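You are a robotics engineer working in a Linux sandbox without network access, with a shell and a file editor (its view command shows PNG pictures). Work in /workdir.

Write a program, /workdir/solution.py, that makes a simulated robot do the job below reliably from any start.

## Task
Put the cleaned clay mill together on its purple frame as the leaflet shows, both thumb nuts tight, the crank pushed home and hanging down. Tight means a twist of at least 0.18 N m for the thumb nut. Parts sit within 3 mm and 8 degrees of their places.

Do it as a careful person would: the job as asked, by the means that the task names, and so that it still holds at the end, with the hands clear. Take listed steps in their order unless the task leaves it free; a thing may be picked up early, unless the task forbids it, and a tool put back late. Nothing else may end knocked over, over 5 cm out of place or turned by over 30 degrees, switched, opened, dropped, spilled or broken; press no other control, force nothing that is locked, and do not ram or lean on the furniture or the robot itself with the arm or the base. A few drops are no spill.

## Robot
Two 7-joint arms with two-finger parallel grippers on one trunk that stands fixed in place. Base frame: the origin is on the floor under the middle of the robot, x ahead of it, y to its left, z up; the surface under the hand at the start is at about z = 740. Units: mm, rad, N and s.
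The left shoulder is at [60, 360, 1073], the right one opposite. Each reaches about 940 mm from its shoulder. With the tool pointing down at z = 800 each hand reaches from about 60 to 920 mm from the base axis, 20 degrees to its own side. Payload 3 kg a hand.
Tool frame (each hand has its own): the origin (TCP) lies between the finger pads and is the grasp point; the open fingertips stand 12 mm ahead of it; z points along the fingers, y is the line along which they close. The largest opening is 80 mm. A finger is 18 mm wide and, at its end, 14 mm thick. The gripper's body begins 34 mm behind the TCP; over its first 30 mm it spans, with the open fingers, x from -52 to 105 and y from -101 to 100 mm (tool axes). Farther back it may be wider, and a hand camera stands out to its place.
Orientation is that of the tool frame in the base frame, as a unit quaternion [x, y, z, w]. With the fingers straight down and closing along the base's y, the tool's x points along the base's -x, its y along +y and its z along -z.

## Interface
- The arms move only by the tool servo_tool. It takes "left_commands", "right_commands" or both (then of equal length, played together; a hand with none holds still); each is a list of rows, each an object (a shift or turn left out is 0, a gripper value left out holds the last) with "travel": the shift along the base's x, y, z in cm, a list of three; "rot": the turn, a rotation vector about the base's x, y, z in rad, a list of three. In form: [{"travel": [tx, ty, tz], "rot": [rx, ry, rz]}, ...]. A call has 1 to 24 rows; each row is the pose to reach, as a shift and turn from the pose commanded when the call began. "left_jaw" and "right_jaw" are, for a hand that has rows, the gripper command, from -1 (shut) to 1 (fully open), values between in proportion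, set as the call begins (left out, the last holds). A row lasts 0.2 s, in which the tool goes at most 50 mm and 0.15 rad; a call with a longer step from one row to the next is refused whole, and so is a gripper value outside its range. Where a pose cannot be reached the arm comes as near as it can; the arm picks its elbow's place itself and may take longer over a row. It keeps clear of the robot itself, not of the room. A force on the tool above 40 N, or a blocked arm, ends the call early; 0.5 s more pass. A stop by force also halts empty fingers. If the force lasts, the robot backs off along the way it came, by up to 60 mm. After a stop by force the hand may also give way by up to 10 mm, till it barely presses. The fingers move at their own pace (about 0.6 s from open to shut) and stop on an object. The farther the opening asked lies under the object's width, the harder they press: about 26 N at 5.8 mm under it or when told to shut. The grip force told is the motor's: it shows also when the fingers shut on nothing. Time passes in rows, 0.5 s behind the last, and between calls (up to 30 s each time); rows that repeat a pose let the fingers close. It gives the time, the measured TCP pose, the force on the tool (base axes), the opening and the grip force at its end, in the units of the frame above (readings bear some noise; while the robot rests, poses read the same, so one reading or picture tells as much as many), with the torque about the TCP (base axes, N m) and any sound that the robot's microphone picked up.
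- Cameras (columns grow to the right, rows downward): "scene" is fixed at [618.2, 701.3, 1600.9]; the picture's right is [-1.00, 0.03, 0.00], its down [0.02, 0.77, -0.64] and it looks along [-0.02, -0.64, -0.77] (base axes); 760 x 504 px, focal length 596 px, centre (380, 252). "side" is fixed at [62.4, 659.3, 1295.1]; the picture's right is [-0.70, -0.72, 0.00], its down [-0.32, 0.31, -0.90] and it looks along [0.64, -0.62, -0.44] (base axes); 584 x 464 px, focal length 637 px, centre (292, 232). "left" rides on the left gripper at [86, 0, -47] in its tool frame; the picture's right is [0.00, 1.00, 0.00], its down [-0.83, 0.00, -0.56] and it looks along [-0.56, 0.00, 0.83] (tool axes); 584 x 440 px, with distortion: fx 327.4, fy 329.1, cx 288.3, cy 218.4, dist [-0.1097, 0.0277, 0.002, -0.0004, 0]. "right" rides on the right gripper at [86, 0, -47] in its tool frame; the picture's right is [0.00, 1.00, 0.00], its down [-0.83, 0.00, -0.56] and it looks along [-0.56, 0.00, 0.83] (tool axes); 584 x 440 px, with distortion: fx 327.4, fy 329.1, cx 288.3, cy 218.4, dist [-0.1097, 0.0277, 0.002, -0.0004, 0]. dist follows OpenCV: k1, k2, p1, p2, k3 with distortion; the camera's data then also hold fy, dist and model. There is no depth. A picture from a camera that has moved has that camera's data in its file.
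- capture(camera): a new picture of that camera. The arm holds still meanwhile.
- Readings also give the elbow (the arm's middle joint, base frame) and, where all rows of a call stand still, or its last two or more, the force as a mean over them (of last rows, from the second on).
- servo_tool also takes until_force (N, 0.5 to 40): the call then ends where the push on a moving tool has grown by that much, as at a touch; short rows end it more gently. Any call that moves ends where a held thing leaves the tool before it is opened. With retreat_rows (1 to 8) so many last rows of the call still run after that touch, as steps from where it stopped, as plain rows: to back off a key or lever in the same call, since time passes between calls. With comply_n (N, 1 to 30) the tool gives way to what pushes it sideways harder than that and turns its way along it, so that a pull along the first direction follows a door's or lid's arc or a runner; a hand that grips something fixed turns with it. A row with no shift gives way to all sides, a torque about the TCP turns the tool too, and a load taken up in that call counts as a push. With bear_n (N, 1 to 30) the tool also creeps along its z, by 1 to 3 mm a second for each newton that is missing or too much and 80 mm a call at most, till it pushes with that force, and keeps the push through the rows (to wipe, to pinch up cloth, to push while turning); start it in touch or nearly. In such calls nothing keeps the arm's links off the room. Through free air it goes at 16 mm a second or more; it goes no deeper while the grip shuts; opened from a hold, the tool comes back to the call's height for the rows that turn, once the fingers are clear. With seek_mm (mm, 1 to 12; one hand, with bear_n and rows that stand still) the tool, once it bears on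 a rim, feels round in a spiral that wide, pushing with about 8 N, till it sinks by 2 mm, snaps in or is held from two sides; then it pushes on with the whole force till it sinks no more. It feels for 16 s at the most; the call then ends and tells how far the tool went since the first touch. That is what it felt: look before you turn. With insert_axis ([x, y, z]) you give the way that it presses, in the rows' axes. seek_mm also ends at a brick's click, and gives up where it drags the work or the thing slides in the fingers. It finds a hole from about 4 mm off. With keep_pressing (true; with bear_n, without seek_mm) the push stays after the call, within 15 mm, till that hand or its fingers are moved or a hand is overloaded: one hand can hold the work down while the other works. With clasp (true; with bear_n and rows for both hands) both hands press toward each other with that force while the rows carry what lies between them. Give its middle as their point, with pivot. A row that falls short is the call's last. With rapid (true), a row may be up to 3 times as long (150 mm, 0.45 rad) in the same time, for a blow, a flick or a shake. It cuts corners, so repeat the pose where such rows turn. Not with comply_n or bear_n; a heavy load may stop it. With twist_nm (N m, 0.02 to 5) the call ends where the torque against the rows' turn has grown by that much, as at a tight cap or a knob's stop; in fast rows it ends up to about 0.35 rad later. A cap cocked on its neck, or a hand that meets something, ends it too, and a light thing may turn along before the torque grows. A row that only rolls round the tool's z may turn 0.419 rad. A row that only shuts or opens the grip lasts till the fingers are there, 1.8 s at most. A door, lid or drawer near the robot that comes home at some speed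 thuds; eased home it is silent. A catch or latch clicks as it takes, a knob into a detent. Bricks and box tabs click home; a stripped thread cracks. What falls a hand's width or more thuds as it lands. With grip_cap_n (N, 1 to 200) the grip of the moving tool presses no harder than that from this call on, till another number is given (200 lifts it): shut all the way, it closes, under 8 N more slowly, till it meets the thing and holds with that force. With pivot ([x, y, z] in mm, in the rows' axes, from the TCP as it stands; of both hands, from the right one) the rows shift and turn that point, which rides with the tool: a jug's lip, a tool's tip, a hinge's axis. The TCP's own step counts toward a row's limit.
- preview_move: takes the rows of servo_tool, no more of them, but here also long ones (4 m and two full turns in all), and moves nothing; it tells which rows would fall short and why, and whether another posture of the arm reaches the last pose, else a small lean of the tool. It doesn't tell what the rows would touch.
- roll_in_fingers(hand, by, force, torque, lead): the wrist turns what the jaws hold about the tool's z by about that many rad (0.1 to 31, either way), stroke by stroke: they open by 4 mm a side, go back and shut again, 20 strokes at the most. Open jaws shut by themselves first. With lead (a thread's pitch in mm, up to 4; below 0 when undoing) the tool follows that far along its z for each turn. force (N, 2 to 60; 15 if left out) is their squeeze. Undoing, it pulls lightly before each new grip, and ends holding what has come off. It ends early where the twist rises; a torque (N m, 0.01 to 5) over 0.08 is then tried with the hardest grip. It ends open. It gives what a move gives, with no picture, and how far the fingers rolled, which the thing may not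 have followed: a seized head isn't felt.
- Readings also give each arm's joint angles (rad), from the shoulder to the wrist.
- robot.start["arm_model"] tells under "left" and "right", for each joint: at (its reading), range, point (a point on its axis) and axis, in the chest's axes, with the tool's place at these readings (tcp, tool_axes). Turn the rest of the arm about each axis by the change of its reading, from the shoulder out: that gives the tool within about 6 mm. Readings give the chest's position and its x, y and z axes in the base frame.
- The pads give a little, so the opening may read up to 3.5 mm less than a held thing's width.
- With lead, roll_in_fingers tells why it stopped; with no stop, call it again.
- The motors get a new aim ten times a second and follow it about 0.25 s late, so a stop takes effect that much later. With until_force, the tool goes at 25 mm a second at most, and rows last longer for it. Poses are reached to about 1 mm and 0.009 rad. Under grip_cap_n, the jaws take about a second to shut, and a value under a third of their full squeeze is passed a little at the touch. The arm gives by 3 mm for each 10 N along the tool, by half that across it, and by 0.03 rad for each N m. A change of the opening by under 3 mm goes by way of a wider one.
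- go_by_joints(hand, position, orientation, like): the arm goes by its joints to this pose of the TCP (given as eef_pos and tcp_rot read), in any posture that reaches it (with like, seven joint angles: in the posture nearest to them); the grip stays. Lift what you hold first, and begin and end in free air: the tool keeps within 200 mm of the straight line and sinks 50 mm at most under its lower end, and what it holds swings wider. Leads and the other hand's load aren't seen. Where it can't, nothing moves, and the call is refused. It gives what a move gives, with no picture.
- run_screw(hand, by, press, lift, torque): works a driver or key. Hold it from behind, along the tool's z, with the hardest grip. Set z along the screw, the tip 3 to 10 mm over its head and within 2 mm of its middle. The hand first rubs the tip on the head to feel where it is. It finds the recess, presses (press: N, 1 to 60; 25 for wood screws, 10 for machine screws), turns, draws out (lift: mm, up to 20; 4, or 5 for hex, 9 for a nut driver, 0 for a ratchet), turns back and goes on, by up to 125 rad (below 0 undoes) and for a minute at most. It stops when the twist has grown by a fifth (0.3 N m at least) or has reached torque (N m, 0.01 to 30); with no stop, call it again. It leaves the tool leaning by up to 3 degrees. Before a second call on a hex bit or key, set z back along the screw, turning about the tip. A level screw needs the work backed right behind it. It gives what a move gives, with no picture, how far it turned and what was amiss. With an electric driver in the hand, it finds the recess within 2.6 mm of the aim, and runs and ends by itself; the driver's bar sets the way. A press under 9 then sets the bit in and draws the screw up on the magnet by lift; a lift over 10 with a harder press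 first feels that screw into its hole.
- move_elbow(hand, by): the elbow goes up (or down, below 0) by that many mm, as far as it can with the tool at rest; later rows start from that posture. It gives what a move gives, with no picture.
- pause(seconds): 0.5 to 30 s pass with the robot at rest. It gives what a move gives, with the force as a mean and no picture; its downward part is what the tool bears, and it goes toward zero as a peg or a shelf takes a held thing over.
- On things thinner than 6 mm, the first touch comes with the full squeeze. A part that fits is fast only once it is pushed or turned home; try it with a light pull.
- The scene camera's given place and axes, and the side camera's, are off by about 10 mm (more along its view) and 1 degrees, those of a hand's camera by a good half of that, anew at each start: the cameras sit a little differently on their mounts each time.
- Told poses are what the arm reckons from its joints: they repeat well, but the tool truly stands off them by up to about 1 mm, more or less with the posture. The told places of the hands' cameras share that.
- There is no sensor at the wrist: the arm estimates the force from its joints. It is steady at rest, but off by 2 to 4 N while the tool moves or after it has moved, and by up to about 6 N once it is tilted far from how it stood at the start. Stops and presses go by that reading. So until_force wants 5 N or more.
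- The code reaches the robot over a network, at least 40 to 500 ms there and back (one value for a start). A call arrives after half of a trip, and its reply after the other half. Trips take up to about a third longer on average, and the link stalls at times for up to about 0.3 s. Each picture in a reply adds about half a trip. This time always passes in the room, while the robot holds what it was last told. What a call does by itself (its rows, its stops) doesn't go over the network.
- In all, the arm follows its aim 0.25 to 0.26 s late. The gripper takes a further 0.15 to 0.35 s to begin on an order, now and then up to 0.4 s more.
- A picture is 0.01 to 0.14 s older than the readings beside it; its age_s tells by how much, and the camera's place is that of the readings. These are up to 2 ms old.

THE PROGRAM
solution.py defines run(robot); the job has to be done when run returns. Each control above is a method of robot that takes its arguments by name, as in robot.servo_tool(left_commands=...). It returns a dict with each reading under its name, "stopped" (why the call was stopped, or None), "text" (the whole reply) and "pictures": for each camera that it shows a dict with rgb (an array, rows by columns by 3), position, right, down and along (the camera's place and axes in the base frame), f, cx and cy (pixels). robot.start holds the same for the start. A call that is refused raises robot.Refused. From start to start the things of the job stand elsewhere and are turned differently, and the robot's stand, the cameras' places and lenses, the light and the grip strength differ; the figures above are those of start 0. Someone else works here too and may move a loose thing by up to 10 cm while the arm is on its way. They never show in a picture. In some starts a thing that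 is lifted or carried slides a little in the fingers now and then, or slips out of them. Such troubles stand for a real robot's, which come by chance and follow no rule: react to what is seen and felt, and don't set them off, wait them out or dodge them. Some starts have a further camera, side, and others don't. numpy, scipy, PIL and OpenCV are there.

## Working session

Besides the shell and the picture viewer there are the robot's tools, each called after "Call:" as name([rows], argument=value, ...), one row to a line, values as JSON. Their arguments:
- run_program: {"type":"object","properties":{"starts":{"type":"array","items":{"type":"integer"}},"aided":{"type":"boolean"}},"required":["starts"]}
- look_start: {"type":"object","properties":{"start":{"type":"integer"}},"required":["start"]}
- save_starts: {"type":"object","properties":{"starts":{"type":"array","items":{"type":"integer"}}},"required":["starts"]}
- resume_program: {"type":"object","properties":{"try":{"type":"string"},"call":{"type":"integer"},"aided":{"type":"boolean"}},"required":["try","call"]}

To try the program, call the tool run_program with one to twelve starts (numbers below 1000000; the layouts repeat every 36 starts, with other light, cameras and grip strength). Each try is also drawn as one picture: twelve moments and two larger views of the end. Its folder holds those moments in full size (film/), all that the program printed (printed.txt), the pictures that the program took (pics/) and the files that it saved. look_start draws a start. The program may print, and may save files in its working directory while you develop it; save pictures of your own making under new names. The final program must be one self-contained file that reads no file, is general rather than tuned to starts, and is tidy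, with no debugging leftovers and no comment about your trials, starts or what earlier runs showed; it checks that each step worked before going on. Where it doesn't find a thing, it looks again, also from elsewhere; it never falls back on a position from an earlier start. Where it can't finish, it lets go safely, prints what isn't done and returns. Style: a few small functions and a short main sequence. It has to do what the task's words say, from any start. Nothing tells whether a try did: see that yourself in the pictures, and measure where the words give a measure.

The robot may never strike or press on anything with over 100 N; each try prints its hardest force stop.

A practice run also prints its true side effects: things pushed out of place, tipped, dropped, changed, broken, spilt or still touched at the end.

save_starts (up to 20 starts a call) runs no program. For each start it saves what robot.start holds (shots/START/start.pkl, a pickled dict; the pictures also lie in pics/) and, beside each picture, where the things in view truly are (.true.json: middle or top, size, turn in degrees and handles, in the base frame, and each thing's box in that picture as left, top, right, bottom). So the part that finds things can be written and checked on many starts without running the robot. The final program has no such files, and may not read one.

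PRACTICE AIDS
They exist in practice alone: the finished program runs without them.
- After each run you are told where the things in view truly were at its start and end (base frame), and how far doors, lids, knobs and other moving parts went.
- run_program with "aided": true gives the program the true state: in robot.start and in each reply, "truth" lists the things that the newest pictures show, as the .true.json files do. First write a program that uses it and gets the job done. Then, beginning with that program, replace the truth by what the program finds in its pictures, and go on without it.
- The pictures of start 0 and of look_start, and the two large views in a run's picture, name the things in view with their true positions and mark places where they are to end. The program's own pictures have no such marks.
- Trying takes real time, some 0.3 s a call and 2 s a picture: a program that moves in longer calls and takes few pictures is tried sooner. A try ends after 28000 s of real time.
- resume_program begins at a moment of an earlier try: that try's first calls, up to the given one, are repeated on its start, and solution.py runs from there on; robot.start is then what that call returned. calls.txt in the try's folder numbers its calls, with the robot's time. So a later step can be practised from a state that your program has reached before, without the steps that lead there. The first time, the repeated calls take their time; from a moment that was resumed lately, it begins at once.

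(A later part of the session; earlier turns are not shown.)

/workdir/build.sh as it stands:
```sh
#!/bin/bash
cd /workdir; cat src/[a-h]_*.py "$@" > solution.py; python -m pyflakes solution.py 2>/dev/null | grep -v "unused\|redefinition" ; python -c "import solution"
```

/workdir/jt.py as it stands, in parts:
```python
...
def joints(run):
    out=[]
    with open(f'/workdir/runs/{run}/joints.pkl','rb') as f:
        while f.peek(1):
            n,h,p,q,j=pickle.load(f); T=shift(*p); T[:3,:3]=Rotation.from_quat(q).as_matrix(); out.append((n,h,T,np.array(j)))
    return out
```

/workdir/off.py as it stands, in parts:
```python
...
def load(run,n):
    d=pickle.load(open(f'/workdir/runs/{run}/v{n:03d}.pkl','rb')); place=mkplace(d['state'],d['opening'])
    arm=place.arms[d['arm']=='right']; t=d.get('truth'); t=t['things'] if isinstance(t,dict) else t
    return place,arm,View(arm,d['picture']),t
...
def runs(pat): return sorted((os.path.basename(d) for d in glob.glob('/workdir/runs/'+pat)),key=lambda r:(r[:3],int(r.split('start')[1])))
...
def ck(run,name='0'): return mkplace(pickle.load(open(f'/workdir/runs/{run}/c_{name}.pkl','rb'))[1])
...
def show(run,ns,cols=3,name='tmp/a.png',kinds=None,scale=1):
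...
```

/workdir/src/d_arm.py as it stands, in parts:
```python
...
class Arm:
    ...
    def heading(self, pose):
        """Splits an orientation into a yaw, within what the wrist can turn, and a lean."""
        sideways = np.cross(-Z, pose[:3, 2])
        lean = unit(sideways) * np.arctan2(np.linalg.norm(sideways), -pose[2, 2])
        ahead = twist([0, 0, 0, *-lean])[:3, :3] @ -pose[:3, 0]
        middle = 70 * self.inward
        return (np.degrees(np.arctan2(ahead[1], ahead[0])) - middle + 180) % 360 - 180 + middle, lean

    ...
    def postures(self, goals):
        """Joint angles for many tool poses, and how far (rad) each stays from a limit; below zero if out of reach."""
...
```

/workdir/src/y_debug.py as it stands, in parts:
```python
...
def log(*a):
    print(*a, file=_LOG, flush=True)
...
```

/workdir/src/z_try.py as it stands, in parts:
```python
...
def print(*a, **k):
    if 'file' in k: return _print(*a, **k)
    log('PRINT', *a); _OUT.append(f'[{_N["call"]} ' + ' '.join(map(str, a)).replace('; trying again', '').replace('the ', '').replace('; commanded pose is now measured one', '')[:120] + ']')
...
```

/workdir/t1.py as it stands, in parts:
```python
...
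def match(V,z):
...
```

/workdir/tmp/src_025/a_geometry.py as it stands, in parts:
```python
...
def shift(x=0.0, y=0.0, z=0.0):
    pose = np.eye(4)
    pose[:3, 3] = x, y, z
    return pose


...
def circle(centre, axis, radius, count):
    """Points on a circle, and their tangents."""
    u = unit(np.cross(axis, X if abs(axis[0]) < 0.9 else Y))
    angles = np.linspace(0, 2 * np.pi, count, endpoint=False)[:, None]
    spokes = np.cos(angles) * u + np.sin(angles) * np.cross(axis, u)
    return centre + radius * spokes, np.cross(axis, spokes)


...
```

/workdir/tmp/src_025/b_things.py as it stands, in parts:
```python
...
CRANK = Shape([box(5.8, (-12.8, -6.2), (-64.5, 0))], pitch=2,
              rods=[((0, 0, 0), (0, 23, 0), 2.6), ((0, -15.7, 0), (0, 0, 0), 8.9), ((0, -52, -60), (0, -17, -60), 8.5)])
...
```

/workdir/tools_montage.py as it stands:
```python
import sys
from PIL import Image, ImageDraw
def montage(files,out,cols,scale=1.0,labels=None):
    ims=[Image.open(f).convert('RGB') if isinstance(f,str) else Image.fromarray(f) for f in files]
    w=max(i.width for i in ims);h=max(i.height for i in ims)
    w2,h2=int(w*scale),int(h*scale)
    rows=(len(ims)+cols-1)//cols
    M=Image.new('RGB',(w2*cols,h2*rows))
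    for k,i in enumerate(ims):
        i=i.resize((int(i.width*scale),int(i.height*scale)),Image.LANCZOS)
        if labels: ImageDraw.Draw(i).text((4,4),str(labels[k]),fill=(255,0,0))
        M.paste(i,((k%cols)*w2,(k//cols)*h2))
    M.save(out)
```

View /workdir/runs/027_start264/film.png

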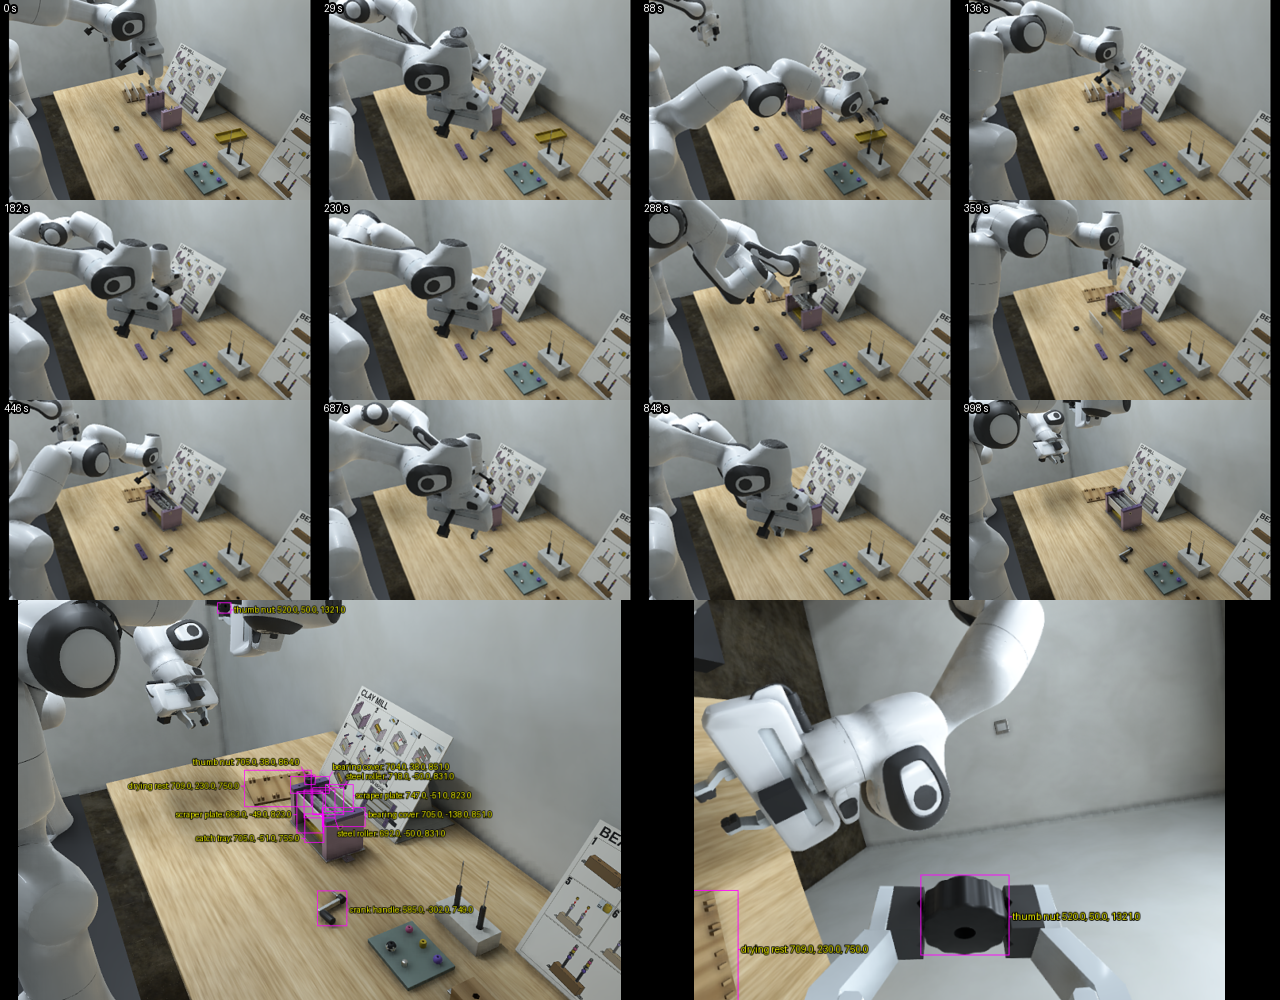

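```bash
cd /workdir && ./build.sh && cat > tmp/j.py <<'E'
from off import *
import pickle
f=open('runs/027_start264/joints.pkl','rb'); L=[]
while True:
    try: L.append(pickle.load(f))
    except EOFError: break
place=ck('027_start264','8') 
arm=place.arms[0]
print(arm.model['range'].T, arm.model['at'])
for c,h,p,q,j in L:
    if h=='left' and 262<=c<=326:
        T=shift(*p); T[:3,:3]=Rotation.from_quat(q).as_matrix()
        a,s=arm.postures([T]); y,l=arm.heading(T)
        print(c,np.round(p),np.round(j,2),'model',a[0].round(2),s.round(2),'yaw %.0f lean %s'%(y,np.degrees(l).round()))
E
python - < tmp/j.py; sed -n 34,70p off.py
```

```text
[[-2.9 -1.7 -2.9  0.1 -2.9 -0.6 -3.6]
 [ 2.9  1.7  2.9  3.   2.9  3.1  2.1]] [ 0.3 -0.2  0.1  2.2  0.   1.1  0.3]
262 [667.  44. 993.] [ 0.6  0.5 -0.1  1.6  0.1  1.  -0.2] model [ 0.3  0.5  0.2  1.6 -0.1  1.1 -0.1] [1.1] yaw -39 lean [-0. -1.  0.]
263 [ 660.   46. 1006.] [ 0.7  0.5 -0.2  1.6  0.1  1.1  0.2] model [ 0.3  0.5  0.2  1.6 -0.1  1.1  0.4] [1.1] yaw -10 lean [-0. -1.  0.]
265 [ 400.  470. 1050.] [ 0.3 -0.7 -0.6  2.7 -0.4  1.1 -0.7] model [-0.  -0.6 -0.3  2.7 -0.2  1.  -0.9] [0.3] yaw -40 lean [-0. -0.  0.]
276 [ 400.  470. 1050.] [ 0.  -0.6 -0.3  2.7 -0.2  1.1 -0.8] model [-0.  -0.6 -0.3  2.7 -0.2  1.  -0.9] [0.3] yaw -40 lean [-0. -0.  0.]
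277 [ 552.  -53. 1019.] [ 0.4  0.3  0.3  1.8 -0.1  1.1  1.5] model [ 0.4  0.3  0.3  1.8 -0.1  1.1  1.5] [0.6] yaw 45 lean [-1.  1.  0.]
279 [ 525.   46. 1019.] [ 0.2  0.1  0.4  2.1 -0.   1.   0.3] model [ 0.4  0.1  0.2  2.1 -0.   1.   0.3] [1.] yaw -15 lean [ 1.  2. -0.]
281 [ 607.  122. 1020.] [ 0.1  0.2  0.4  1.9 -0.1  1.  -0.9] model [ 0.3  0.2  0.1  1.9 -0.1  1.  -0.9] [1.1] yaw -80 lean [ 2.  0. -0.]
283 [ 710.   79. 1020.] [ 0.   0.6  0.5  1.4 -0.3  1.2 -1.9] model [ 0.3  0.5  0.1  1.4 -0.1  1.1 -2.1] [0.9] yaw -145 lean [ 1. -2.  0.]
285 [ 710.   79. 1020.] [ 0.2  0.6  0.3  1.4 -0.2  1.1 -2. ] model [ 0.3  0.5  0.1  1.4 -0.1  1.1 -2.1] [0.9] yaw -145 lean [ 1. -2.  0.]
286 [592. -40. 793.] [ 0.8  0.7 -0.1  1.8 -1.4  0.7 -0.8] model [ 0.7  0.7  0.1  1.8 -1.5  0.8 -0.8] [0.2] yaw -160 lean [ 17. -45.   0.]
288 [599. -36. 787.] [ 0.8  0.8 -0.1  1.8 -1.4  0.7 -0.8] model [ 0.7  0.8  0.   1.8 -1.5  0.7 -0.8] [0.2] yaw -160 lean [ 16. -45.   0.]
289 [631. -25. 757.] [ 0.8  0.9 -0.1  1.7 -1.4  0.6 -0.8] model [ 0.8  0.9 -0.1  1.7 -1.4  0.7 -0.8] [0.3] yaw -160 lean [ 16. -45.   0.]
290 [631. -25. 757.] [ 0.8  0.9 -0.1  1.7 -1.4  0.6 -0.8] model [ 0.8  0.9 -0.1  1.7 -1.4  0.7 -0.8] [0.3] yaw -160 lean [ 16. -45.   0.]
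291 [631. -25. 787.] [ 0.8  0.8 -0.1  1.8 -1.4  0.6 -0.9] model [ 0.7  0.8 -0.   1.8 -1.4  0.7 -0.9] [0.3] yaw -160 lean [ 16. -45.   0.]
293 [525.  25. 823.] [-0.1  0.8  0.5  1.9 -2.1 -0.3  0.5] model [ 0.2  0.5  0.5  2.2  1.6  0.2 -2.9] [0.1] yaw -107 lean [-36. -11.   0.]
294 [540.  44. 837.] [-0.5  1.2  0.9  1.6 -2.8 -0.6  1.4] model [ 0.3  0.5  0.1  2.2  1.6  0.9 -2.5] [0.1] yaw -86 lean [-57.   2.   0.]
295 [540.  44. 858.] [-0.5  1.2  0.9  1.6 -2.8 -0.6  1.4] model [ 0.3  0.4  0.1  2.2  1.5  0.9 -2.4] [0.2] yaw -86 lean [-57.   2.   0.]
296 [536.  45. 857.] [-0.5  1.2  1.   1.7 -2.9 -0.6  1.4] model [ 0.3  0.4  0.1  2.2  1.6  0.9 -2.4] [0.1] yaw -84 lean [-58.   2.   0.]
297 [536.  46. 876.] [-0.5  1.2  1.   1.7 -2.8 -0.6  1.4] model [ 0.3  0.4  0.1  2.2  1.5  0.9 -2.4] [0.2] yaw -84 lean [-59.   2.   0.]
298 [532.  46. 873.] [-0.5  1.2  1.   1.7 -2.8 -0.6  1.4] model [ 0.3  0.4  0.1  2.2  1.6  0.9 -2.4] [0.1] yaw -82 lean [-60.   2.   0.]
299 [531.  46. 893.] [-0.6  1.2  1.   1.7 -2.9 -0.6  1.5] model [ 0.3  0.3  0.1  2.2  1.6  0.9 -2.3] [0.1] yaw -81 lean [-60.   2.   0.]
300 [530.  46. 896.] [-0.6  1.2  1.   1.7 -2.8 -0.6  1.5] model [ 0.3  0.3  0.   2.2  1.6  0.9 -2.3] [0.1] yaw -81 lean [-60.   2.   0.]
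301 [530.  46. 916.] [-0.6  1.1  1.   1.7 -2.8 -0.6  1.5] model [ 0.3  0.3  0.   2.3  1.5  0.9 -2.3] [0.2] yaw -81 lean [-60.   2.   0.]
302 [528.  45. 916.] [-0.6  1.1  1.1  1.7 -2.9 -0.6  1.6] model [ 0.4  0.3  0.   2.3  1.5  0.9 -2.3] [0.2] yaw -81 lean [-60.   2.   0.]
303 [527.  45. 935.] [-0.6  1.1  1.1  1.8 -2.9 -0.6  1.6] model [ 0.4  0.2  0.   2.3  1.5  0.9 -2.2] [0.2] yaw -80 lean [-61.   1.   0.]
304 [527.  45. 936.] [-0.6  1.1  1.1  1.8 -2.8 -0.6  1.6] model [ 0.4  0.2  0.   2.3  1.5  0.9 -2.2] [0.2] yaw -80 lean [-61.   1.   0.]
305 [526.  45. 955.] [-0.6  1.   1.1  1.8 -2.8 -0.6  1.6] model [ 0.4  0.2 -0.   2.3  1.5  0.9 -2.2] [0.2] yaw -80 lean [-61.   1.   0.]
306 [518.  58. 981.] [-0.6  0.7  1.   1.9 -2.6 -0.5  1.8] model [ 0.5  0.  -0.   2.4  1.5  0.7 -1.8] [0.2] yaw -61 lean [-52.  -8.   0.]
310 [518.  58. 982.] [-0.6  0.7  1.   2.  -2.5 -0.5  1.7] model [ 0.5  0.  -0.   2.4  1.5  0.7 -1.8] [0.2] yaw -60 lean [-52.  -8.   0.]
316 [518.  58. 982.] [-0.6  0.7  1.   2.  -2.5 -0.5  1.7] model [ 0.5  0.  -0.   2.4  1.5  0.7 -1.8] [0.2] yaw -60 lean [-52.  -8.   0.]
317 [ 508.  117. 1027.] [-0.9  0.7  1.3  2.  -2.9 -0.6  2. ] model [ 0.5 -0.1 -0.2  2.5  1.3  0.8 -1.7] [0.4] yaw -60 lean [-52.  -8.   0.]
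319 [ 508.  117. 1027.] [-0.9  0.7  1.3  2.  -2.9 -0.6  2. ] model [ 0.5 -0.1 -0.2  2.5  1.3  0.8 -1.7] [0.4] yaw -60 lean [-52.  -8.   0.]
320 [ 503.  127. 1026.] [-1.   0.7  1.3  2.  -2.8 -0.6  2. ] model [ 0.5 -0.2 -0.2  2.5  1.3  0.8 -1.7] [0.4] yaw -59 lean [-51.  -9.   0.]
322 [ 503.  127. 1026.] [-1.   0.7  1.3  2.  -2.8 -0.6  2. ] model [ 0.5 -0.2 -0.2  2.5  1.3  0.8 -1.7] [0.4] yaw -59 lean [-51.  -9.   0.]
323 [ 500.  132. 1026.] [-1.   0.7  1.3  2.  -2.8 -0.6  2. ] model [ 0.5 -0.2 -0.2  2.5  1.3  0.8 -1.7] [0.4] yaw -58 lean [-50.  -9.   0.]
325 [ 500.  132. 1026.] [-1.   0.7  1.3  2.  -2.8 -0.6  2. ] model [ 0.5 -0.2 -0.2  2.5  1.3  0.8 -1.7] [0.4] yaw -58 lean [-50.  -9.   0.]
326 [ 497.  138. 1026.] [-1.   0.7  1.3  2.1 -2.8 -0.6  2. ] model [ 0.5 -0.2 -0.2  2.5  1.2  0.7 -1.7] [0.5] yaw -58 lean [-49. -10.   0.]
    im=view.rgb.copy() if im is None else im
    c=inverse(view.pose)@pose; q=apply(c,shape.outline(inverse(c)[:3,3])[0])
    for u,v in view.pixels(q[q[:,2]>5]): cv2.circle(im,(int(round(u)),int(round(v))),1,col,-1)
    return im
from tools_montage import montage
def ck(run,name='0'): return mkplace(pickle.load(open(f'/workdir/runs/{run}/c_{name}.pkl','rb'))[1])
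def full(run,n):
    place,arm,v,t=load(run,n); place.clutter=ck(run).clutter; return place,arm,v,t
def top(place,tools=(),scale=.6):
    im=np.full((int(850*scale),int(1250*scale),3),255,np.uint8)
    def put(P,col):
        for p in P[np.argsort(P[:,2])]:
            h=np.clip((p[2]-TABLE)/170,0,1); cv2.circle(im,(int((560-p[1])*scale),int((1120-p[0])*scale)),1,tuple(int(c*h+210*(1-h)*(c>0)+150*(1-h)*(c==0)) for c in col),-1)
    put(place.clutter,(255,0,0)); put(place.cloud()[len(place.clutter):],(0,0,255))
    for arm,T in tools: put(arm.skin(T),(0,160,0))
    return im
def ideal(i):
    """a place built from the truth of layout i"""
    from truth import things
    place=ck('018_start7'); T=things(i); place.clutter=np.zeros((0,3))
    def at(t,more=0): return shift(*t['centre'][:2],TABLE)@turn(Z,t['yaw']+more)
    by=lambda n:[t for t in T if n in t['name']]
    b=by('bead board') or by('daisy'); c=np.array(b[0]['centre'][:2])+((50,440) if 'board' in b[0]['name'] else (80,417))
    place.frame=shift(*c,TABLE)
    for a in place.arms: a.frame=place.frame
    place.clutter=apply(shift(c[0]-50,c[1]-440,TABLE),Shape([box(55,70,(0,28)),box((110,170),(-70,70),(0,20)),box((133,147),(28,42),(0,160))]).skin)
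    place.fixed=[]
    for t in by('leaflet')[:1] or [dict(centre=c+(222,140),yaw=-90)]: place.fixed.append((LEAFLET_BULK,at(t,90)@shift(-75)@LEAFLET_LEAN))
    for p in place.parts: p.pose=None
    for n,more in (('tray',90),('cover',90),('roller',0),('scraper',90),('nut',0)):
        for p,t in zip(place.loose(n),by(n)): p.pose=at(t,more)@p.kind.lies[0].pose
    d=[p.pose for p in place.loose('roller','scraper') if p.pose is not None]
    place.fixed.append((REST,shift(*np.mean(d,0)[:2,3],TABLE)@turn(Z,by('scraper')[0]['yaw']+90)))
    return place
def tools(run):
    J={}
    with open(f'/workdir/runs/{run}/joints.pkl','rb') as f:
```

```bash
cd /workdir && ./lg.sh 027_start252 33 56 200; grep "FIND cover" runs/027_start252/log.txt; ./lg.sh 027_start275 455 484 220
```

```text
#33 t90 r 23r [476.4 290.3 -201.8] {jaw: 0.13} -> [875.9 -179.8 848.0] o 45.0 0.0
#34 t92 r 5r [0.1 0. -44.9] {jaw: 0.13} -> [877.0 -179.8 803.9] o 45.0 0.0
 v35 COVER sup 0.97 moved [0.65 0.24 -0.] [0. -0. 0.07] at [930.39 -203.91 744.89]
#36 t93 r 2r [5.7 -0.6 -8.6] -> [882.4 -180.6 794.4] o 45.0 0.1
#37 t96 r 10r [23.5 -3.6 -38.1] {uf: 8.0} -> [905.6 -183.8 756.7] o 45.0 0.0
#38 t98 r 5r [0. 0. 0.] {jaw: -1.0} -> [905.6 -183.9 756.7] o 0.0 28.3
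#39 t100 r 5r [0. 0. 0.] {jaw: 0.13} -> [905.6 -183.9 756.7] o 45.4 0.1
#40 t102 r 5r [-28.8 4.5 46.6] -> [877.5 -179.2 802.7] o 45.4 0.0
PRINT the cover was not between the fingers; trying again
#41 t104 r 6r [0. 0. 176.9] -> [876.8 -179.7 979.7] o 45.4 0.1
===== lost41 call 41 cpu 34
#42 t109 r 24r [-109.7 -65. 50.4] {jaw: 1.0} -> [767.3 -244.4 1030.5] o 80.0 0.1
#43 t110 r 3r [-9.5 -5.7 4.4] {jaw: 1.0} -> [757.6 -250.1 1034.9] o 80.0 0.1
#45 t114 r 12r [-357.8 -219.9 15.2] -> [400.2 -470.4 1050.5] o 80.0 0.0
#46 t117 l 10r [59. -249.9 -38.4] {jaw: 1.0} -> [458.5 219.8 1010.8] o 80.0 0.0
#48 t119 l 6r [175.1 20.1 14.1] {jaw: 1.0} -> [634.2 240.1 1025.3] o 80.0 0.0
#50 t122 l 10r [-233.9 230. 24.5] -> [400.3 470.2 1050.1] o 80.0 0.0
#51 t125 r 10r [58.8 250.1 -38.5] {jaw: 1.0} -> [459.0 -219.8 1011.6] o 80.0 0.1
#53 t127 r 6r [175. -20.1 13.9] {jaw: 1.0} -> [634.4 -240.1 1024.9] o 80.0 0.1
FIND cover [44 47 49 52 54] rating 1.06 [960.26 -155.54 745. 0. -0. -46.41]
#55 t139 r 17r [191.3 56.6 -212.6] {jaw: 0.73} -> [825.2 -183.9 812.3] o 69.0 0.1
 v56 TRAY sup 0.75 moved [0.27 0.58 0.] [0. -0. 0.01] at [825.27 -173.12 749.02]
FIND cover [18, 20, 22, 24, 26, 28, 30, 32] rating 1.02 [508.83  56.99 744.7   -0.    -0.    33.42]
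FIND cover [18, 20, 22, 24, 26, 28, 30, 32] rating 0.99 [ 929.75 -204.15  744.89   -0.     -0.    -40.98]
FIND cover [44, 47, 49, 52, 54] rating 1.06 [ 960.26 -155.54  745.      0.     -0.    -46.41]
FIND cover [192, 195, 197, 200, 202] rating 1.05 [ 960.34 -155.71  745.01    0.     -0.    -46.45]
FIND cover [204, 207, 209, 212, 214] rating 1.04 [ 960.34 -155.43  744.98    0.     -0.    -46.43]
FIND cover [216, 219, 221, 224, 227] rating 1.05 [ 960.24 -155.7   744.99    0.     -0.    -46.48]
FIND cover [230, 234, 236, 239, 242] rating 1.05 [ 960.24 -155.68  744.99    0.     -0.    -46.47]
FIND cover [244, 248, 251, 254, 256] rating 1.05 [ 960.15 -155.5   745.      0.     -0.    -46.44]
FIND cover [258, 261, 264, 268, 271] rating 1.04 [ 960.3  -155.03  745.      0.     -0.    -46.44]
FIND cover [274, 278, 281, 285, 288] rating 1.05 [ 960.09 -155.74  744.99    0.      0.    -46.47]
FIND cover [297, 301, 304, 308, 311] rating 1.03 [ 917.93 -189.29  744.94   -0.     -0.    -23.6 ]
FIND cover [326, 328, 330, 332] rating 1.03 [ 808.53 -142.01  744.98    0.      0.    -34.7 ]
#455 t1361 r 10r [166.8 -51.1 53.4] -> [630.2 -186.5 839.5] o 16.8 32.8
 v456 CRANK sup 0.57 moved [-0.61 2.87 -1.47] [-0.47 1.01 0.6] at [690.32 -141.4 831.7]
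#457 t1363 r 4r [-0.2 13.1 0.1] -> [630.7 -174.1 839.7] o 16.8 33.0
 v458 CRANK sup 0.73 moved [0.06 0.01 0.03] [0.05 -0.02 -0.06] at [691.31 -126.91 831.38]
#459 t1365 r 2r [0.1 -0.3 0.2] -> [630.5 -174.1 840.5] o 16.8 33.1
#460 t1370 r 22r [0.1 7.5 -0.] {uf: 14} -> [630.9 -168.3 840.3] F [2.1 -7.2 0.9] o 16.8 33.2
#461 t1371 r 8r [0.2 19.5 -0.] {uf: 8} -> [630.9 -167.5 840.0] o 16.8 33.0 {stopped: " 3 (right hand): touch
#462 t1372 r 10r [-0.5 20.7 -0.1] {uf: 10} -> [630.4 -167.7 839.7] o 16.8 32.7 {stopped: " 4 (right hand): touch
#463 t1374 r 3r [-0.2 -6.1 0.2] -> [630.5 -173.2 840.0] o 16.8 32.8
PRINT the crank did not go in; trying again
#464 t1375 r 2r [0. 0. 20.] -> [630.3 -172.9 859.8] o 16.8 32.8
#465 t1378 r 8r [-0. -13.8 -20.] -> [629.6 -186.9 840.0] o 16.8 32.8
 v466 CRANK sup 0.75 moved [0.24 -0.74 0.47] [0.14 -0.33 -0.11] at [690.04 -139.74 832.]
#467 t1380 r 4r [-0.1 14.1 -0.1] -> [629.7 -173.0 839.8] o 16.8 33.3
 v468 CRANK sup 0.57 moved [-0.9 2.89 -0.73] [-0.29 0.28 0.79] at [689.22 -127.61 832.13]
#469 t1381 r 2r [0.3 0. 0.3] -> [630.4 -172.2 840.6] o 16.8 33.0
#470 t1386 r 22r [0.1 7.5 -0.] {uf: 14} -> [631.2 -168.6 840.3] F [-0.9 -6.6 -1.6] o 16.8 32.7
#471 t1387 r 8r [0.2 19.5 -0.] {uf: 8} -> [631.4 -167.6 840.3] o 16.8 32.8 {stopped: " 3 (right hand): touch
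#472 t1389 r 11r [-0.9 21.6 -0.2] {uf: 10} -> [630.3 -167.2 840.4] o 16.8 33.1 {stopped: " 4 (right hand): touch
#473 t1390 r 2r [-0.1 -5.8 -0.3] -> [630.5 -172.1 839.9] o 16.8 33.3
PRINT the crank did not go in; trying again
#474 t1391 r 2r [0. 0. 20.] -> [630.2 -172.3 860.2] o 16.8 33.3
#475 t1394 r 8r [0. -13.8 -20.2] -> [630.5 -186.5 839.5] o 16.8 33.1
 v476 CRANK sup 0.72 moved [0.02 -0.36 0.15] [-0.52 -0.45 0.08] at [690.3 -139.22 831.02]
#477 t1396 r 4r [-0.1 13.7 0.1] -> [630.5 -172.4 840.1] o 16.8 32.7
 v478 CRANK sup 0.72 moved [-0.08 -0.29 -6.26] [-8.19 -0.17 0.05] at [690.87 -125.85 831.45]
#479 t1397 r 2r [-0.1 0.4 0.2] -> [630.3 -172.1 839.9] o 16.8 33.0
#480 t1402 r 22r [0.1 7.5 -0.] {uf: 14} -> [630.2 -167.9 840.1] F [-1.8 -9.4 0.2] o 16.8 33.3
#481 t1404 r 8r [0.2 19.5 -0.] {uf: 8} -> [630.9 -163.8 840.0] F [1.7 -5.7 0.9] o 17.2 32.9 {stopped: " 6 (right hand): touch
#482 t1405 r 9r [-0.5 18.4 0.2] {uf: 10} -> [630.5 -164.9 839.9] o 17.2 32.9 {stopped: " 4 (right hand): touch
#483 t1406 r 3r [-0.3 -7.5 0.3] -> [629.5 -170.6 841.0] o 16.8 32.7
PRINT the crank did not go in; trying again
#484 t1407 r 2r [0. 0. 20.] -> [629.1 -170.6 860.0] o 16.8 32.4
```

```bash
cd /workdir && ./lg.sh 027_start275 446 455 200; ./lg.sh 027_start275 485 506 200; sed -n 70,100p off.py; python - <<'E'
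from off import *
show('027_start275',[454,458,468,478],kinds=('crank',))
E
```

```text
#447 t1347 r move_elbow {hand: right by: 100} -> [659.5 -96.2 1006.2] o 80.0 0.0 {right OOR: row 1}
#448 t1351 r 14r [-196. -51.3 -198.3] {jaw: -0.3} -> [463.3 -147.7 808.0] o 28.5 0.1
 v449 CRANK sup 0.65 moved [-3.81 -4.97 -0.02] [0. 0. 1.27] at [528.87 -102.06 748.78]
#450 t1352 r 2r [-2.1 -3.1 -9.4] -> [462.2 -150.6 798.4] o 28.5 0.2
#451 t1354 r 10r [2. 15.2 -42.3] {uf: 8.0} -> [463.7 -135.6 756.0] o 28.5 0.0
#452 t1356 r 5r [0. 0. 0.] {jaw: -1.0} -> [463.7 -135.6 756.0] o 16.8 33.1
#453 t1358 r 5r [0. 0. 30.] -> [463.6 -135.6 786.3] o 16.8 33.0
 v454 CRANK sup 0.79 moved [0.09 4.68 -7.55] [-8.8 1.4 0.35] at [529.17 -97.37 777.32]
#455 t1361 r 10r [166.8 -51.1 53.4] -> [630.2 -186.5 839.5] o 16.8 32.8
 v456 CRANK sup 0.57 moved [-0.61 2.87 -1.47] [-0.47 1.01 0.6] at [690.32 -141.4 831.7]
#485 t1411 r 12r [-179.5 45.4 -72.9] -> [450.4 -125.6 787.3] o 16.8 32.7
#486 t1414 r 10r [-0. -0.2 -30.] {uf: 8.0} -> [450.2 -125.0 757.5] o 16.8 33.1
#487 t1416 r 5r [0. 0. 0.] {jaw: -0.32} -> [450.2 -125.0 757.5] o 26.5 0.0
#488 t1418 r 7r [0.1 -2.8 52.5] -> [449.9 -127.7 809.7] o 26.5 0.1
#489 t1419 r move_elbow {hand: right by: 100} -> [449.7 -128.2 809.6] o 26.5 0.0 {right OOR: row 1}
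#490 t1421 r 2r [0.3 -12.8 -1.7] {jaw: -0.3} -> [450.5 -141.1 808.4] o 27.7 0.0
 v491 CRANK sup 0.62 moved [-0.98 -5.02 -0.02] [0. 0. 0.97] at [509.02 -85.02 748.78]
#492 t1422 r 2r [-0.1 -2.6 -9.5] -> [450.3 -143.4 798.4] o 27.7 0.1
#493 t1424 r 10r [-0.3 15.3 -42.3] {uf: 8.0} -> [449.9 -128.3 756.5] o 27.7 0.0
#494 t1426 r 5r [0. 0. 0.] {jaw: -1.0} -> [450.0 -128.5 756.5] o 16.8 32.8
#495 t1428 r 5r [0. 0. 30.] -> [450.3 -128.9 786.8] o 16.8 32.9
 v496 CRANK sup 0.64 moved [-0.51 2.28 -2.08] [-0.76 0.9 0.36] at [508.92 -83.35 777.23]
#497 t1431 r 11r [180.3 -57.8 53.6] -> [630.2 -186.4 840.2] o 16.8 32.7
 v498 CRANK sup 0.56 moved [-1.02 3.18 -1.7] [-0.26 1.04 1.05] at [689.79 -140.98 832.45]
#499 t1433 r 4r [0. 13.1 -0.] -> [630.4 -173.2 840.3] o 16.8 32.7
 v500 CRANK sup 0.54 moved [-1.06 3.12 -1.69] [-0.28 0.93 0.94] at [690.07 -127.78 832.08]
#501 t1435 r 2r [-0.2 -0.3 -0.] -> [630.3 -173.1 840.1] o 16.8 32.8
#502 t1440 r 22r [0.1 7.5 -0.] {uf: 14} -> [629.9 -165.9 839.3] o 16.8 33.9
#503 t1442 r 8r [0.2 19.5 -0.] {uf: 8} -> [630.5 -146.1 840.1] o 16.8 32.9
#504 t1443 r 5r [0. 0. 0.] {grip_cap_n: 5 jaw: -1.0} -> [630.5 -146.1 839.9] o 17.6 7.0
#505 t1447 r 16r [29.8 -0.3 -52.1] {uf: 12} -> [660.5 -147.1 787.7] o 17.6 5.6
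#506 t1449 r 5r [0. 0. 0.] {grip_cap_n: 200 jaw: 1.0} -> [660.7 -146.5 788.4] o 79.6 0.0
    with open(f'/workdir/runs/{run}/joints.pkl','rb') as f:
        while 1:
            try: j=pickle.load(f)
            except EOFError: return J
            T=shift(*j[2]); T[:3,:3]=Rotation.from_quat(j[3]).as_matrix(); J[j[0]]=T
def show(run,ns,cols=3,name='tmp/a.png',kinds=None,scale=1):
    ims=[]
    for n in ns:
        r=run
        if isinstance(n,tuple): r,n=n
        place,arm,v,t=load(r,n); im=v.rgb.copy()
        for p in place.parts:
            if p.pose is not None and not p.seated and kinds and p.kind.name in kinds: draw(v,p.kind.shape,p.pose,im=im)
        cv2.putText(im,f'{r[9:]}:{n}',(5,18),0,.6,(255,255,255),2); ims.append(cv2.resize(im,None,fx=scale,fy=scale,interpolation=cv2.INTER_AREA))
    ims+=[ims[0]*0]*(-len(ims)%cols)
    cv2.imwrite(name,np.vstack([np.hstack(ims[i:i+cols]) for i in range(0,len(ims),cols)])[...,::-1])
```

View /workdir/tmp/a.png

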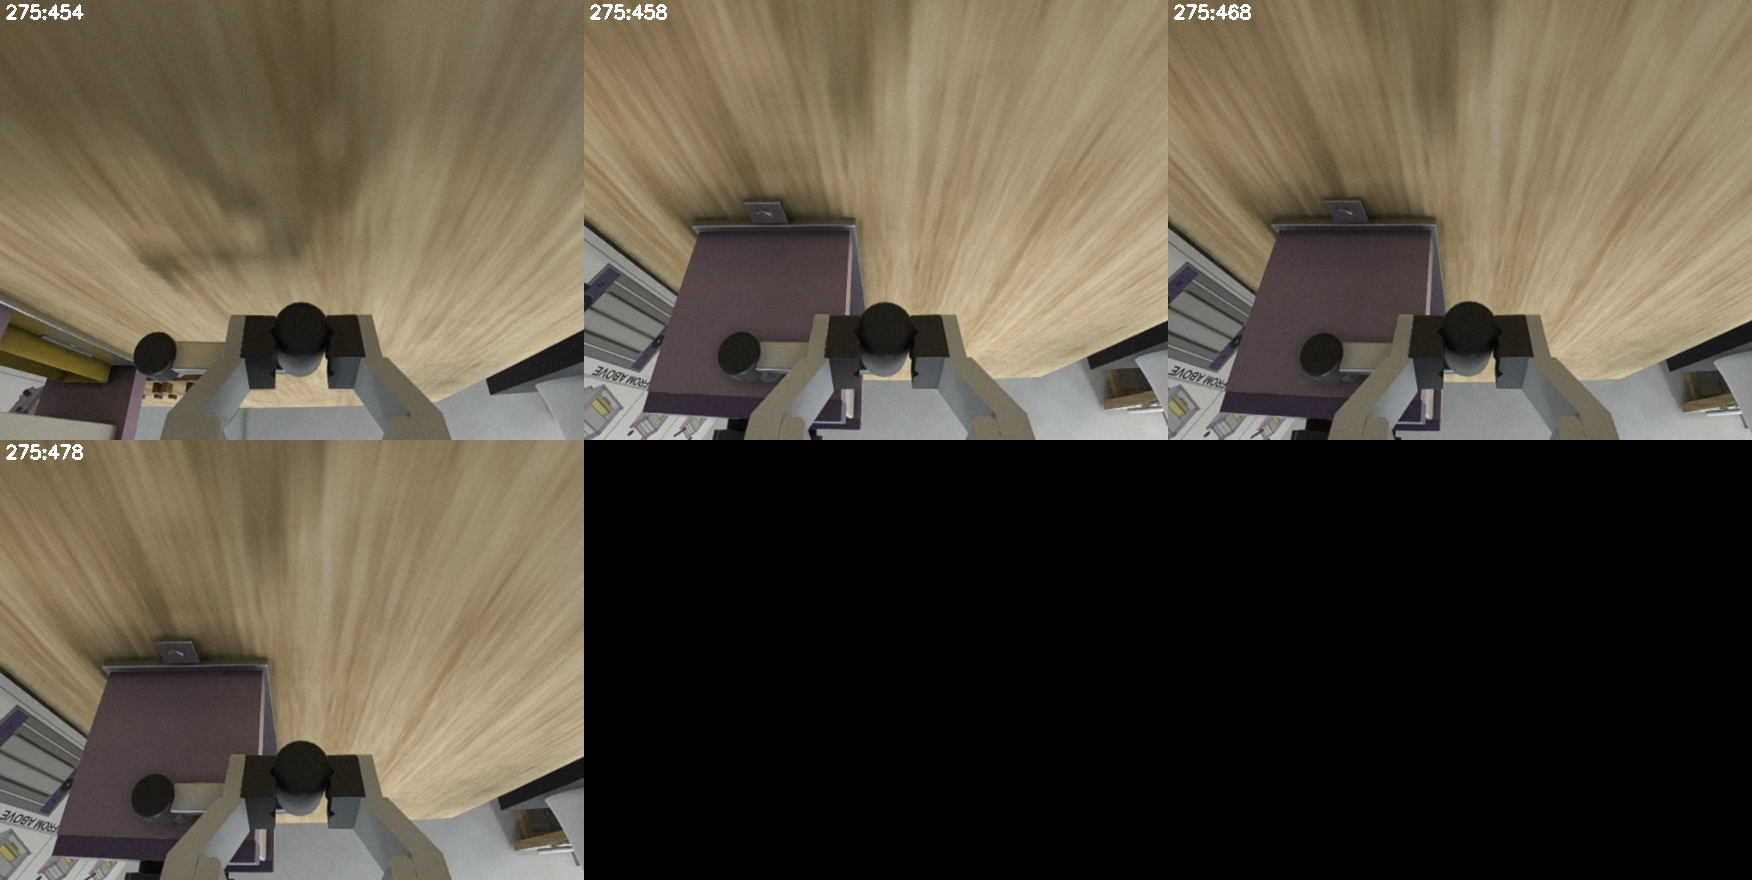

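```bash
cd /workdir && cat > tmp/cr.py <<'E'
from off import *
import re
for r in runs('02[57]*'):
    L=open(f'runs/{r}/log.txt').read().split('\n'); seen={}; out=[]
    for l in L:
        m=re.match(r'\s+v(\d+) CRANK sup (\S+) moved \[(.*?)\]',l)
        if m and m[1] not in seen:
            seen[m[1]]=1; out.append(f"{m[2]}({' '.join('%.1f'%float(x) for x in m[3].split())})")
    p=ck(r); a=p.arms[1]
    print(r[9:],' '.join(out[:4]),'| mount',a.mount[:3,3].round(1),'bias',a.bias.round(1))
E
python - < tmp/cr.py; grep -c "did not go in" runs/02[3-7]*/log.txt | grep -v ":0"; grep -h "did not go in" runs/02[3-7]*/log.txt | sort | uniq -c
```

```text
180 0.69(-1.6 0.7 -0.0) 0.75(-0.6 2.8 0.2) 0.69(-0.2 3.0 0.2) 0.71(-0.2 3.2 0.3) | mount [-7.5  1.2 14.2] bias [ 0.2 -0.6  0.2 -0.  -0.1  0. ]
186 0.67(-1.4 -1.6 -0.0) 0.68(0.2 2.6 -0.3) 0.65(-0.7 2.6 -0.1) 0.63(-0.7 2.5 0.1) | mount [-1.7 -2.1 -2.3] bias [ 0.8  0.5  0.  -0.  -0.  -0.3]
187 0.81(-0.2 0.4 -0.0) 0.83(-0.9 1.5 -0.3) 0.79(-0.3 1.9 -0.2) 0.79(-0.3 1.9 -0.1) | mount [-6.4 -1.1 -4.9] bias [-0.1  0.7 -0.2  0.   0.2 -0.4]
189 0.78(-0.2 -0.1 -0.0) 0.77(0.5 1.9 -0.6) 0.74(-0.2 2.2 -0.5) 0.73(-0.4 2.0 -0.4) | mount [ 3.2 -0.2  1.4] bias [ 0.4  0.7  0.2 -0.2 -0.3 -0.1]
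192 0.84(0.1 0.3 -0.0) 0.80(-0.4 0.7 0.0) 0.75(-0.4 0.8 0.1) 0.75(-0.3 0.7 0.3) | mount [ 1.2 -1.8 -9. ] bias [ 0.2 -0.8  0.1  0.2  0.  -0.3]
199 0.86(0.9 1.8 -0.0) 0.70(0.1 0.6 -0.4) 0.69(-0.1 0.7 -0.3) 0.68(-0.1 0.7 -0.3) | mount [ 3.3 -0.2 -8.1] bias [ 0.7 -0.5  0.   0.1  0.1 -0.3]
208 0.76(-0.3 0.4 -0.0) 0.77(-1.0 1.8 -0.6) 0.69(-0.5 1.8 -0.4) 0.71(-0.4 1.7 -0.3) | mount [-3.5 -0.6 -7.9] bias [ 0.1 -0.6 -0.  -0.2  0.1 -0.4]
211 0.78(-0.9 1.6 -0.0) 0.73(0.1 0.4 0.0) 0.77(-0.0 0.5 0.1) 0.73(0.1 0.6 0.1) | mount [3.8 0.9 5.8] bias [ 0.1 -0.6 -0.1 -0.1 -0.  -0.1]
213 0.72(0.5 0.7 -0.0) 0.67(0.1 0.0 -0.1) 0.64(0.3 0.6 -0.2) 0.62(0.3 0.6 -0.1) | mount [ 4.4  0.4 -3.7] bias [-0.6 -0.2  0.1 -0.1 -0.1  0. ]
215 0.73(-0.4 -0.5 -0.0) 0.66(0.1 1.3 -1.4) 0.68(-0.3 1.5 -1.2) 0.67(-0.3 1.4 -1.1) | mount [0.8 3.7 5.9] bias [-0.3  0.6  0.2 -0.   0.1 -0.2]
252 0.71(-0.2 -0.4 -0.0) 0.77(-0.4 1.9 0.0) 0.71(-0.4 2.2 0.1) 0.72(-0.4 2.3 0.2) | mount [-0.8 -0.9  4.3] bias [-0.1 -0.3  0.1 -0.1 -0.1 -0.1]
255 0.76(-0.1 -0.1 -0.0) 0.72(0.1 1.8 -0.7) 0.71(-0.3 2.0 -0.8) 0.73(-0.2 2.0 -0.5) | mount [ -0.5  -2.2 -12.9] bias [ 0.4 -0.5  0.2  0.1  0.1 -3.4]
259 0.77(-1.0 -0.5 -0.0) 0.81(-0.9 0.9 -0.1) 0.74(-0.5 1.5 -0.2) 0.75(-0.4 1.6 -0.0) | mount [-2.6 -2.8  4.1] bias [ 0.5  0.3  0.   0.1  0.1 -0.2]
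262 0.77(0.2 -0.4 -0.0) 0.81(-1.0 1.2 0.1) 0.75(-0.6 1.6 0.2) 0.73(-0.6 1.6 0.2) | mount [-3.9 -0.4  4.4] bias [ 0.1  0.6  0.   0.1  0.1 -0.3]
264  | mount [-3.8  2.5 -2.9] bias [ 0.6  0.3 -0.2  0.2  0.2 -0.4]
267 0.67(-0.4 1.2 -0.0) 0.62(0.1 1.7 -1.3) 0.69(-0.3 1.9 -0.9) 0.69(-0.4 1.9 -0.8) | mount [-3.2  4.5  1.1] bias [-0.5 -0.4 -0.1  0.1  0.2 -0.2]
271 0.76(-0.3 0.7 -0.0) 0.72(-0.2 0.9 -0.6) 0.68(-0.3 1.0 -0.4) 0.67(-0.4 1.0 -0.4) | mount [-1.4  2.   4.7] bias [-0.2  0.2 -0.1  0.1 -0.1 -0.3]
275 0.65(-3.8 -5.0 -0.0) 0.60(-0.3 2.6 -1.5) 0.57(-0.6 2.9 -1.5) 0.55(-0.5 2.6 -1.5) | mount [ -2.3   0.9 -11.5] bias [-0.5 -0.   0.1  0.2  0.  -0.1]
280 0.75(-0.8 0.6 -0.0) 0.73(-0.7 0.8 0.0) 0.65(-0.4 1.1 0.0) 0.64(-0.3 1.1 0.2) | mount [-3.8  1.6 -7. ] bias [-0.7 -0.3  0.1 -0.   0.  -0. ]
284 0.76(-0.8 -0.1 -0.0) 0.77(-0.0 1.6 0.2) 0.78(-0.5 1.6 0.2) 0.72(-0.5 1.6 0.2) | mount [ 7.4 -2.8 10.2] bias [-0.6  0.1 -0.2 -0.   0.1 -0.2]
runs/026_start232/log.txt:11
runs/027_start275/log.txt:3
     10 PRINT the cover did not go in
      3 PRINT the crank did not go in; trying again
      1 PRINT the scraper did not go in
```

```bash
cd /workdir && cat > tmp/cr2.py <<'E'
from off import *
ims=[]
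for r,n in (('027_start275',449),('027_start275',458),('027_start275',500),('027_start275',491)):
    place,arm,v,t=load(r,n)
    O=[]
    with open(f'runs/{r}/o{n:03d}.pkl','rb') as f:
        while 1:
            try: O.append(pickle.load(f))
            except EOFError: break
    print(n,[(o[0],round(o[1],2)) for o in O])
    C=[o for o in O if o[0]=='CRANK']; best=max(C,key=lambda o:o[1])
    c=C[0][2].mean(0); x0,y0=int(max(c[0]-130,0)),int(np.clip(c[1]-75,0,290)); k=3
    im=cv2.resize(np.uint8(255*(v.rgb[y0:y0+150,x0:x0+260]/255.)**.6),None,fx=k,fy=k,interpolation=cv2.INTER_CUBIC)
    for o,col in ((C[0],(255,0,0)),(best,(0,255,0))):
        for u,w in o[2]: cv2.circle(im,(int((u-x0+.5)*k),int((w-y0+.5)*k)),1,col,-1)
    ims.append(im)
cv2.imwrite('tmp/a.png',np.vstack([np.hstack(ims[:2]),np.hstack(ims[2:])])[...,::-1])
E
python - < tmp/cr2.py; grep -E "v458|v468" runs/027_start275/log.txt | cut -c1-120
```

```text
449 [('CRANK', np.float64(0.65))]
458 [('FRAME', np.float64(0.76)), ('FRAME', np.float64(0.77)), ('CRANK', np.float64(0.55)), ('CRANK', np.float64(0.73)), ('CRANK', np.float64(0.74)), ('CRANK', np.float64(0.73)), ('CRANK', np.float64(0.2)), ('CRANK', np.float64(0.23)), ('CRANK', np.float64(0.73)), ('CRANK', np.float64(0.74)), ('CRANK', np.float64(0.29)), ('CRANK', np.float64(0.51)), ('CRANK', np.float64(0.37))]
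500 [('FRAME', np.float64(0.76)), ('FRAME', np.float64(0.75)), ('CRANK', np.float64(0.54)), ('CRANK', np.float64(0.71)), ('CRANK', np.float64(0.71)), ('CRANK', np.float64(0.71)), ('CRANK', np.float64(0.22)), ('CRANK', np.float64(0.21)), ('CRANK', np.float64(0.7)), ('CRANK', np.float64(0.62)), ('CRANK', np.float64(0.22)), ('CRANK', np.float64(0.41)), ('CRANK', np.float64(0.37))]
491 [('CRANK', np.float64(0.62))]
   v458 FRAME sup 0.76 moved [ 0.41 -0.97  0.01] [ 0.    0.01 -0.24] at [705.75  -1.61 740.89]
   v458 FRAME sup 0.77 moved [ 0.46 -0.94  0.01] [ 0.    0.01 -0.27] at [705.8   -1.59 740.9 ]
   v458 CRANK sup 0.55 moved [-0.5   2.65 -1.47] [-0.53  1.    0.45] at [ 691.18 -129.63  831.7 ]
   v458 CRANK sup 0.73 moved [0.06 0.01 0.03] [ 0.05 -0.02 -0.06] at [ 691.31 -126.91  831.38]
   v458 CRANK sup 0.74 moved [ 0.12 -0.21 -6.48] [-7.88  0.14 -0.13] at [ 691.34 -126.85  831.38]
   v458 CRANK sup 0.73 moved [-0.02  1.05  6.44] [ 7.87 -0.18  0.07] at [ 691.25 -127.06  831.38]
   v458 CRANK sup 0.20 moved [ 0.12  0.93 -0.95] [ 0.16  0.06 -0.04] at [ 691.27 -126.98  846.59]
   v458 CRANK sup 0.23 moved [0.21 0.76 0.75] [ 2.27 -0.14 -0.05] at [ 691.47 -130.76  816.54]
   v458 CRANK sup 0.73 moved [ 0.04 -0.03  6.04] [ 0.04 -0.02 -0.05] at [ 691.3  -126.95  831.39]
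   v458 CRANK sup 0.74 moved [ 0.1  -0.26 -0.45] [-7.85  0.14 -0.11] at [ 691.33 -126.9   831.41]
   v458 CRANK sup 0.29 moved [ 0.08 -1.71 -2.32] [-9.    0.22 -0.09] at [ 691.35 -129.82  816.63]
   v458 CRANK sup 0.51 moved [ 0.31  0.39 -7.31] [-8.34  1.06 -0.22] at [ 691.46 -127.52  834.23]
   v458 CRANK sup 0.37 moved [ 0.16 -0.32  4.07] [-0.82  0.02 -0.04] at [ 691.41 -131.85  813.87]
   v468 FRAME sup 0.78 moved [ 0.58 -1.1   0.08] [ 0.    0.01 -0.24] at [705.92  -1.74 740.97]
   v468 FRAME sup 0.77 moved [ 0.55 -1.11  0.02] [ 0.    0.01 -0.23] at [705.89  -1.76 740.91]
   v468 CRANK sup 0.57 moved [-0.9   2.89 -0.73] [-0.29  0.28  0.79] at [ 689.22 -127.61  832.13]
   v468 CRANK sup 0.73 moved [ 0.05 -0.    0.19] [ 0.1  -0.19 -0.12] at [ 689.99 -125.84  831.71]
   v468 CRANK sup 0.73 moved [ 0.09 -0.25 -6.21] [-7.83 -0.11 -0.2 ] at [ 690.   -125.82  831.73]
   v468 CRANK sup 0.74 moved [-0.07  0.96  6.5 ] [ 7.9  -0.26  0.05] at [ 689.89 -126.02  831.72]
   v468 CRANK sup 0.19 moved [-0.19  0.86 -0.51] [0.76 0.07 0.01] at [ 689.65 -126.01  846.96]
   v468 CRANK sup 0.21 moved [0.03 0.55 0.68] [ 2.42 -0.05 -0.07] at [ 690.02 -129.76  816.89]
   v468 CRANK sup 0.73 moved [ 0.02 -0.12  6.21] [ 0.07 -0.2  -0.1 ] at [ 689.95 -125.95  831.74]
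   v468 CRANK sup 0.74 moved [ 0.04 -0.39 -0.15] [-7.69 -0.03 -0.16] at [ 689.94 -125.97  831.79]
   v468 CRANK sup 0.27 moved [ 0.01 -2.74 -2.09] [-9.1   0.18 -0.1 ] at [ 689.97 -129.72  817.13]
   v468 CRANK sup 0.44 moved [ 0.    0.44 -5.15] [-2.95  0.45 -0.17] at [ 689.85 -126.43  836.32]
   v468 CRANK sup 0.22 moved [0.01 0.42 6.72] [ 2.4  -0.05 -0.05] at [ 690.01 -129.89  816.92]
```

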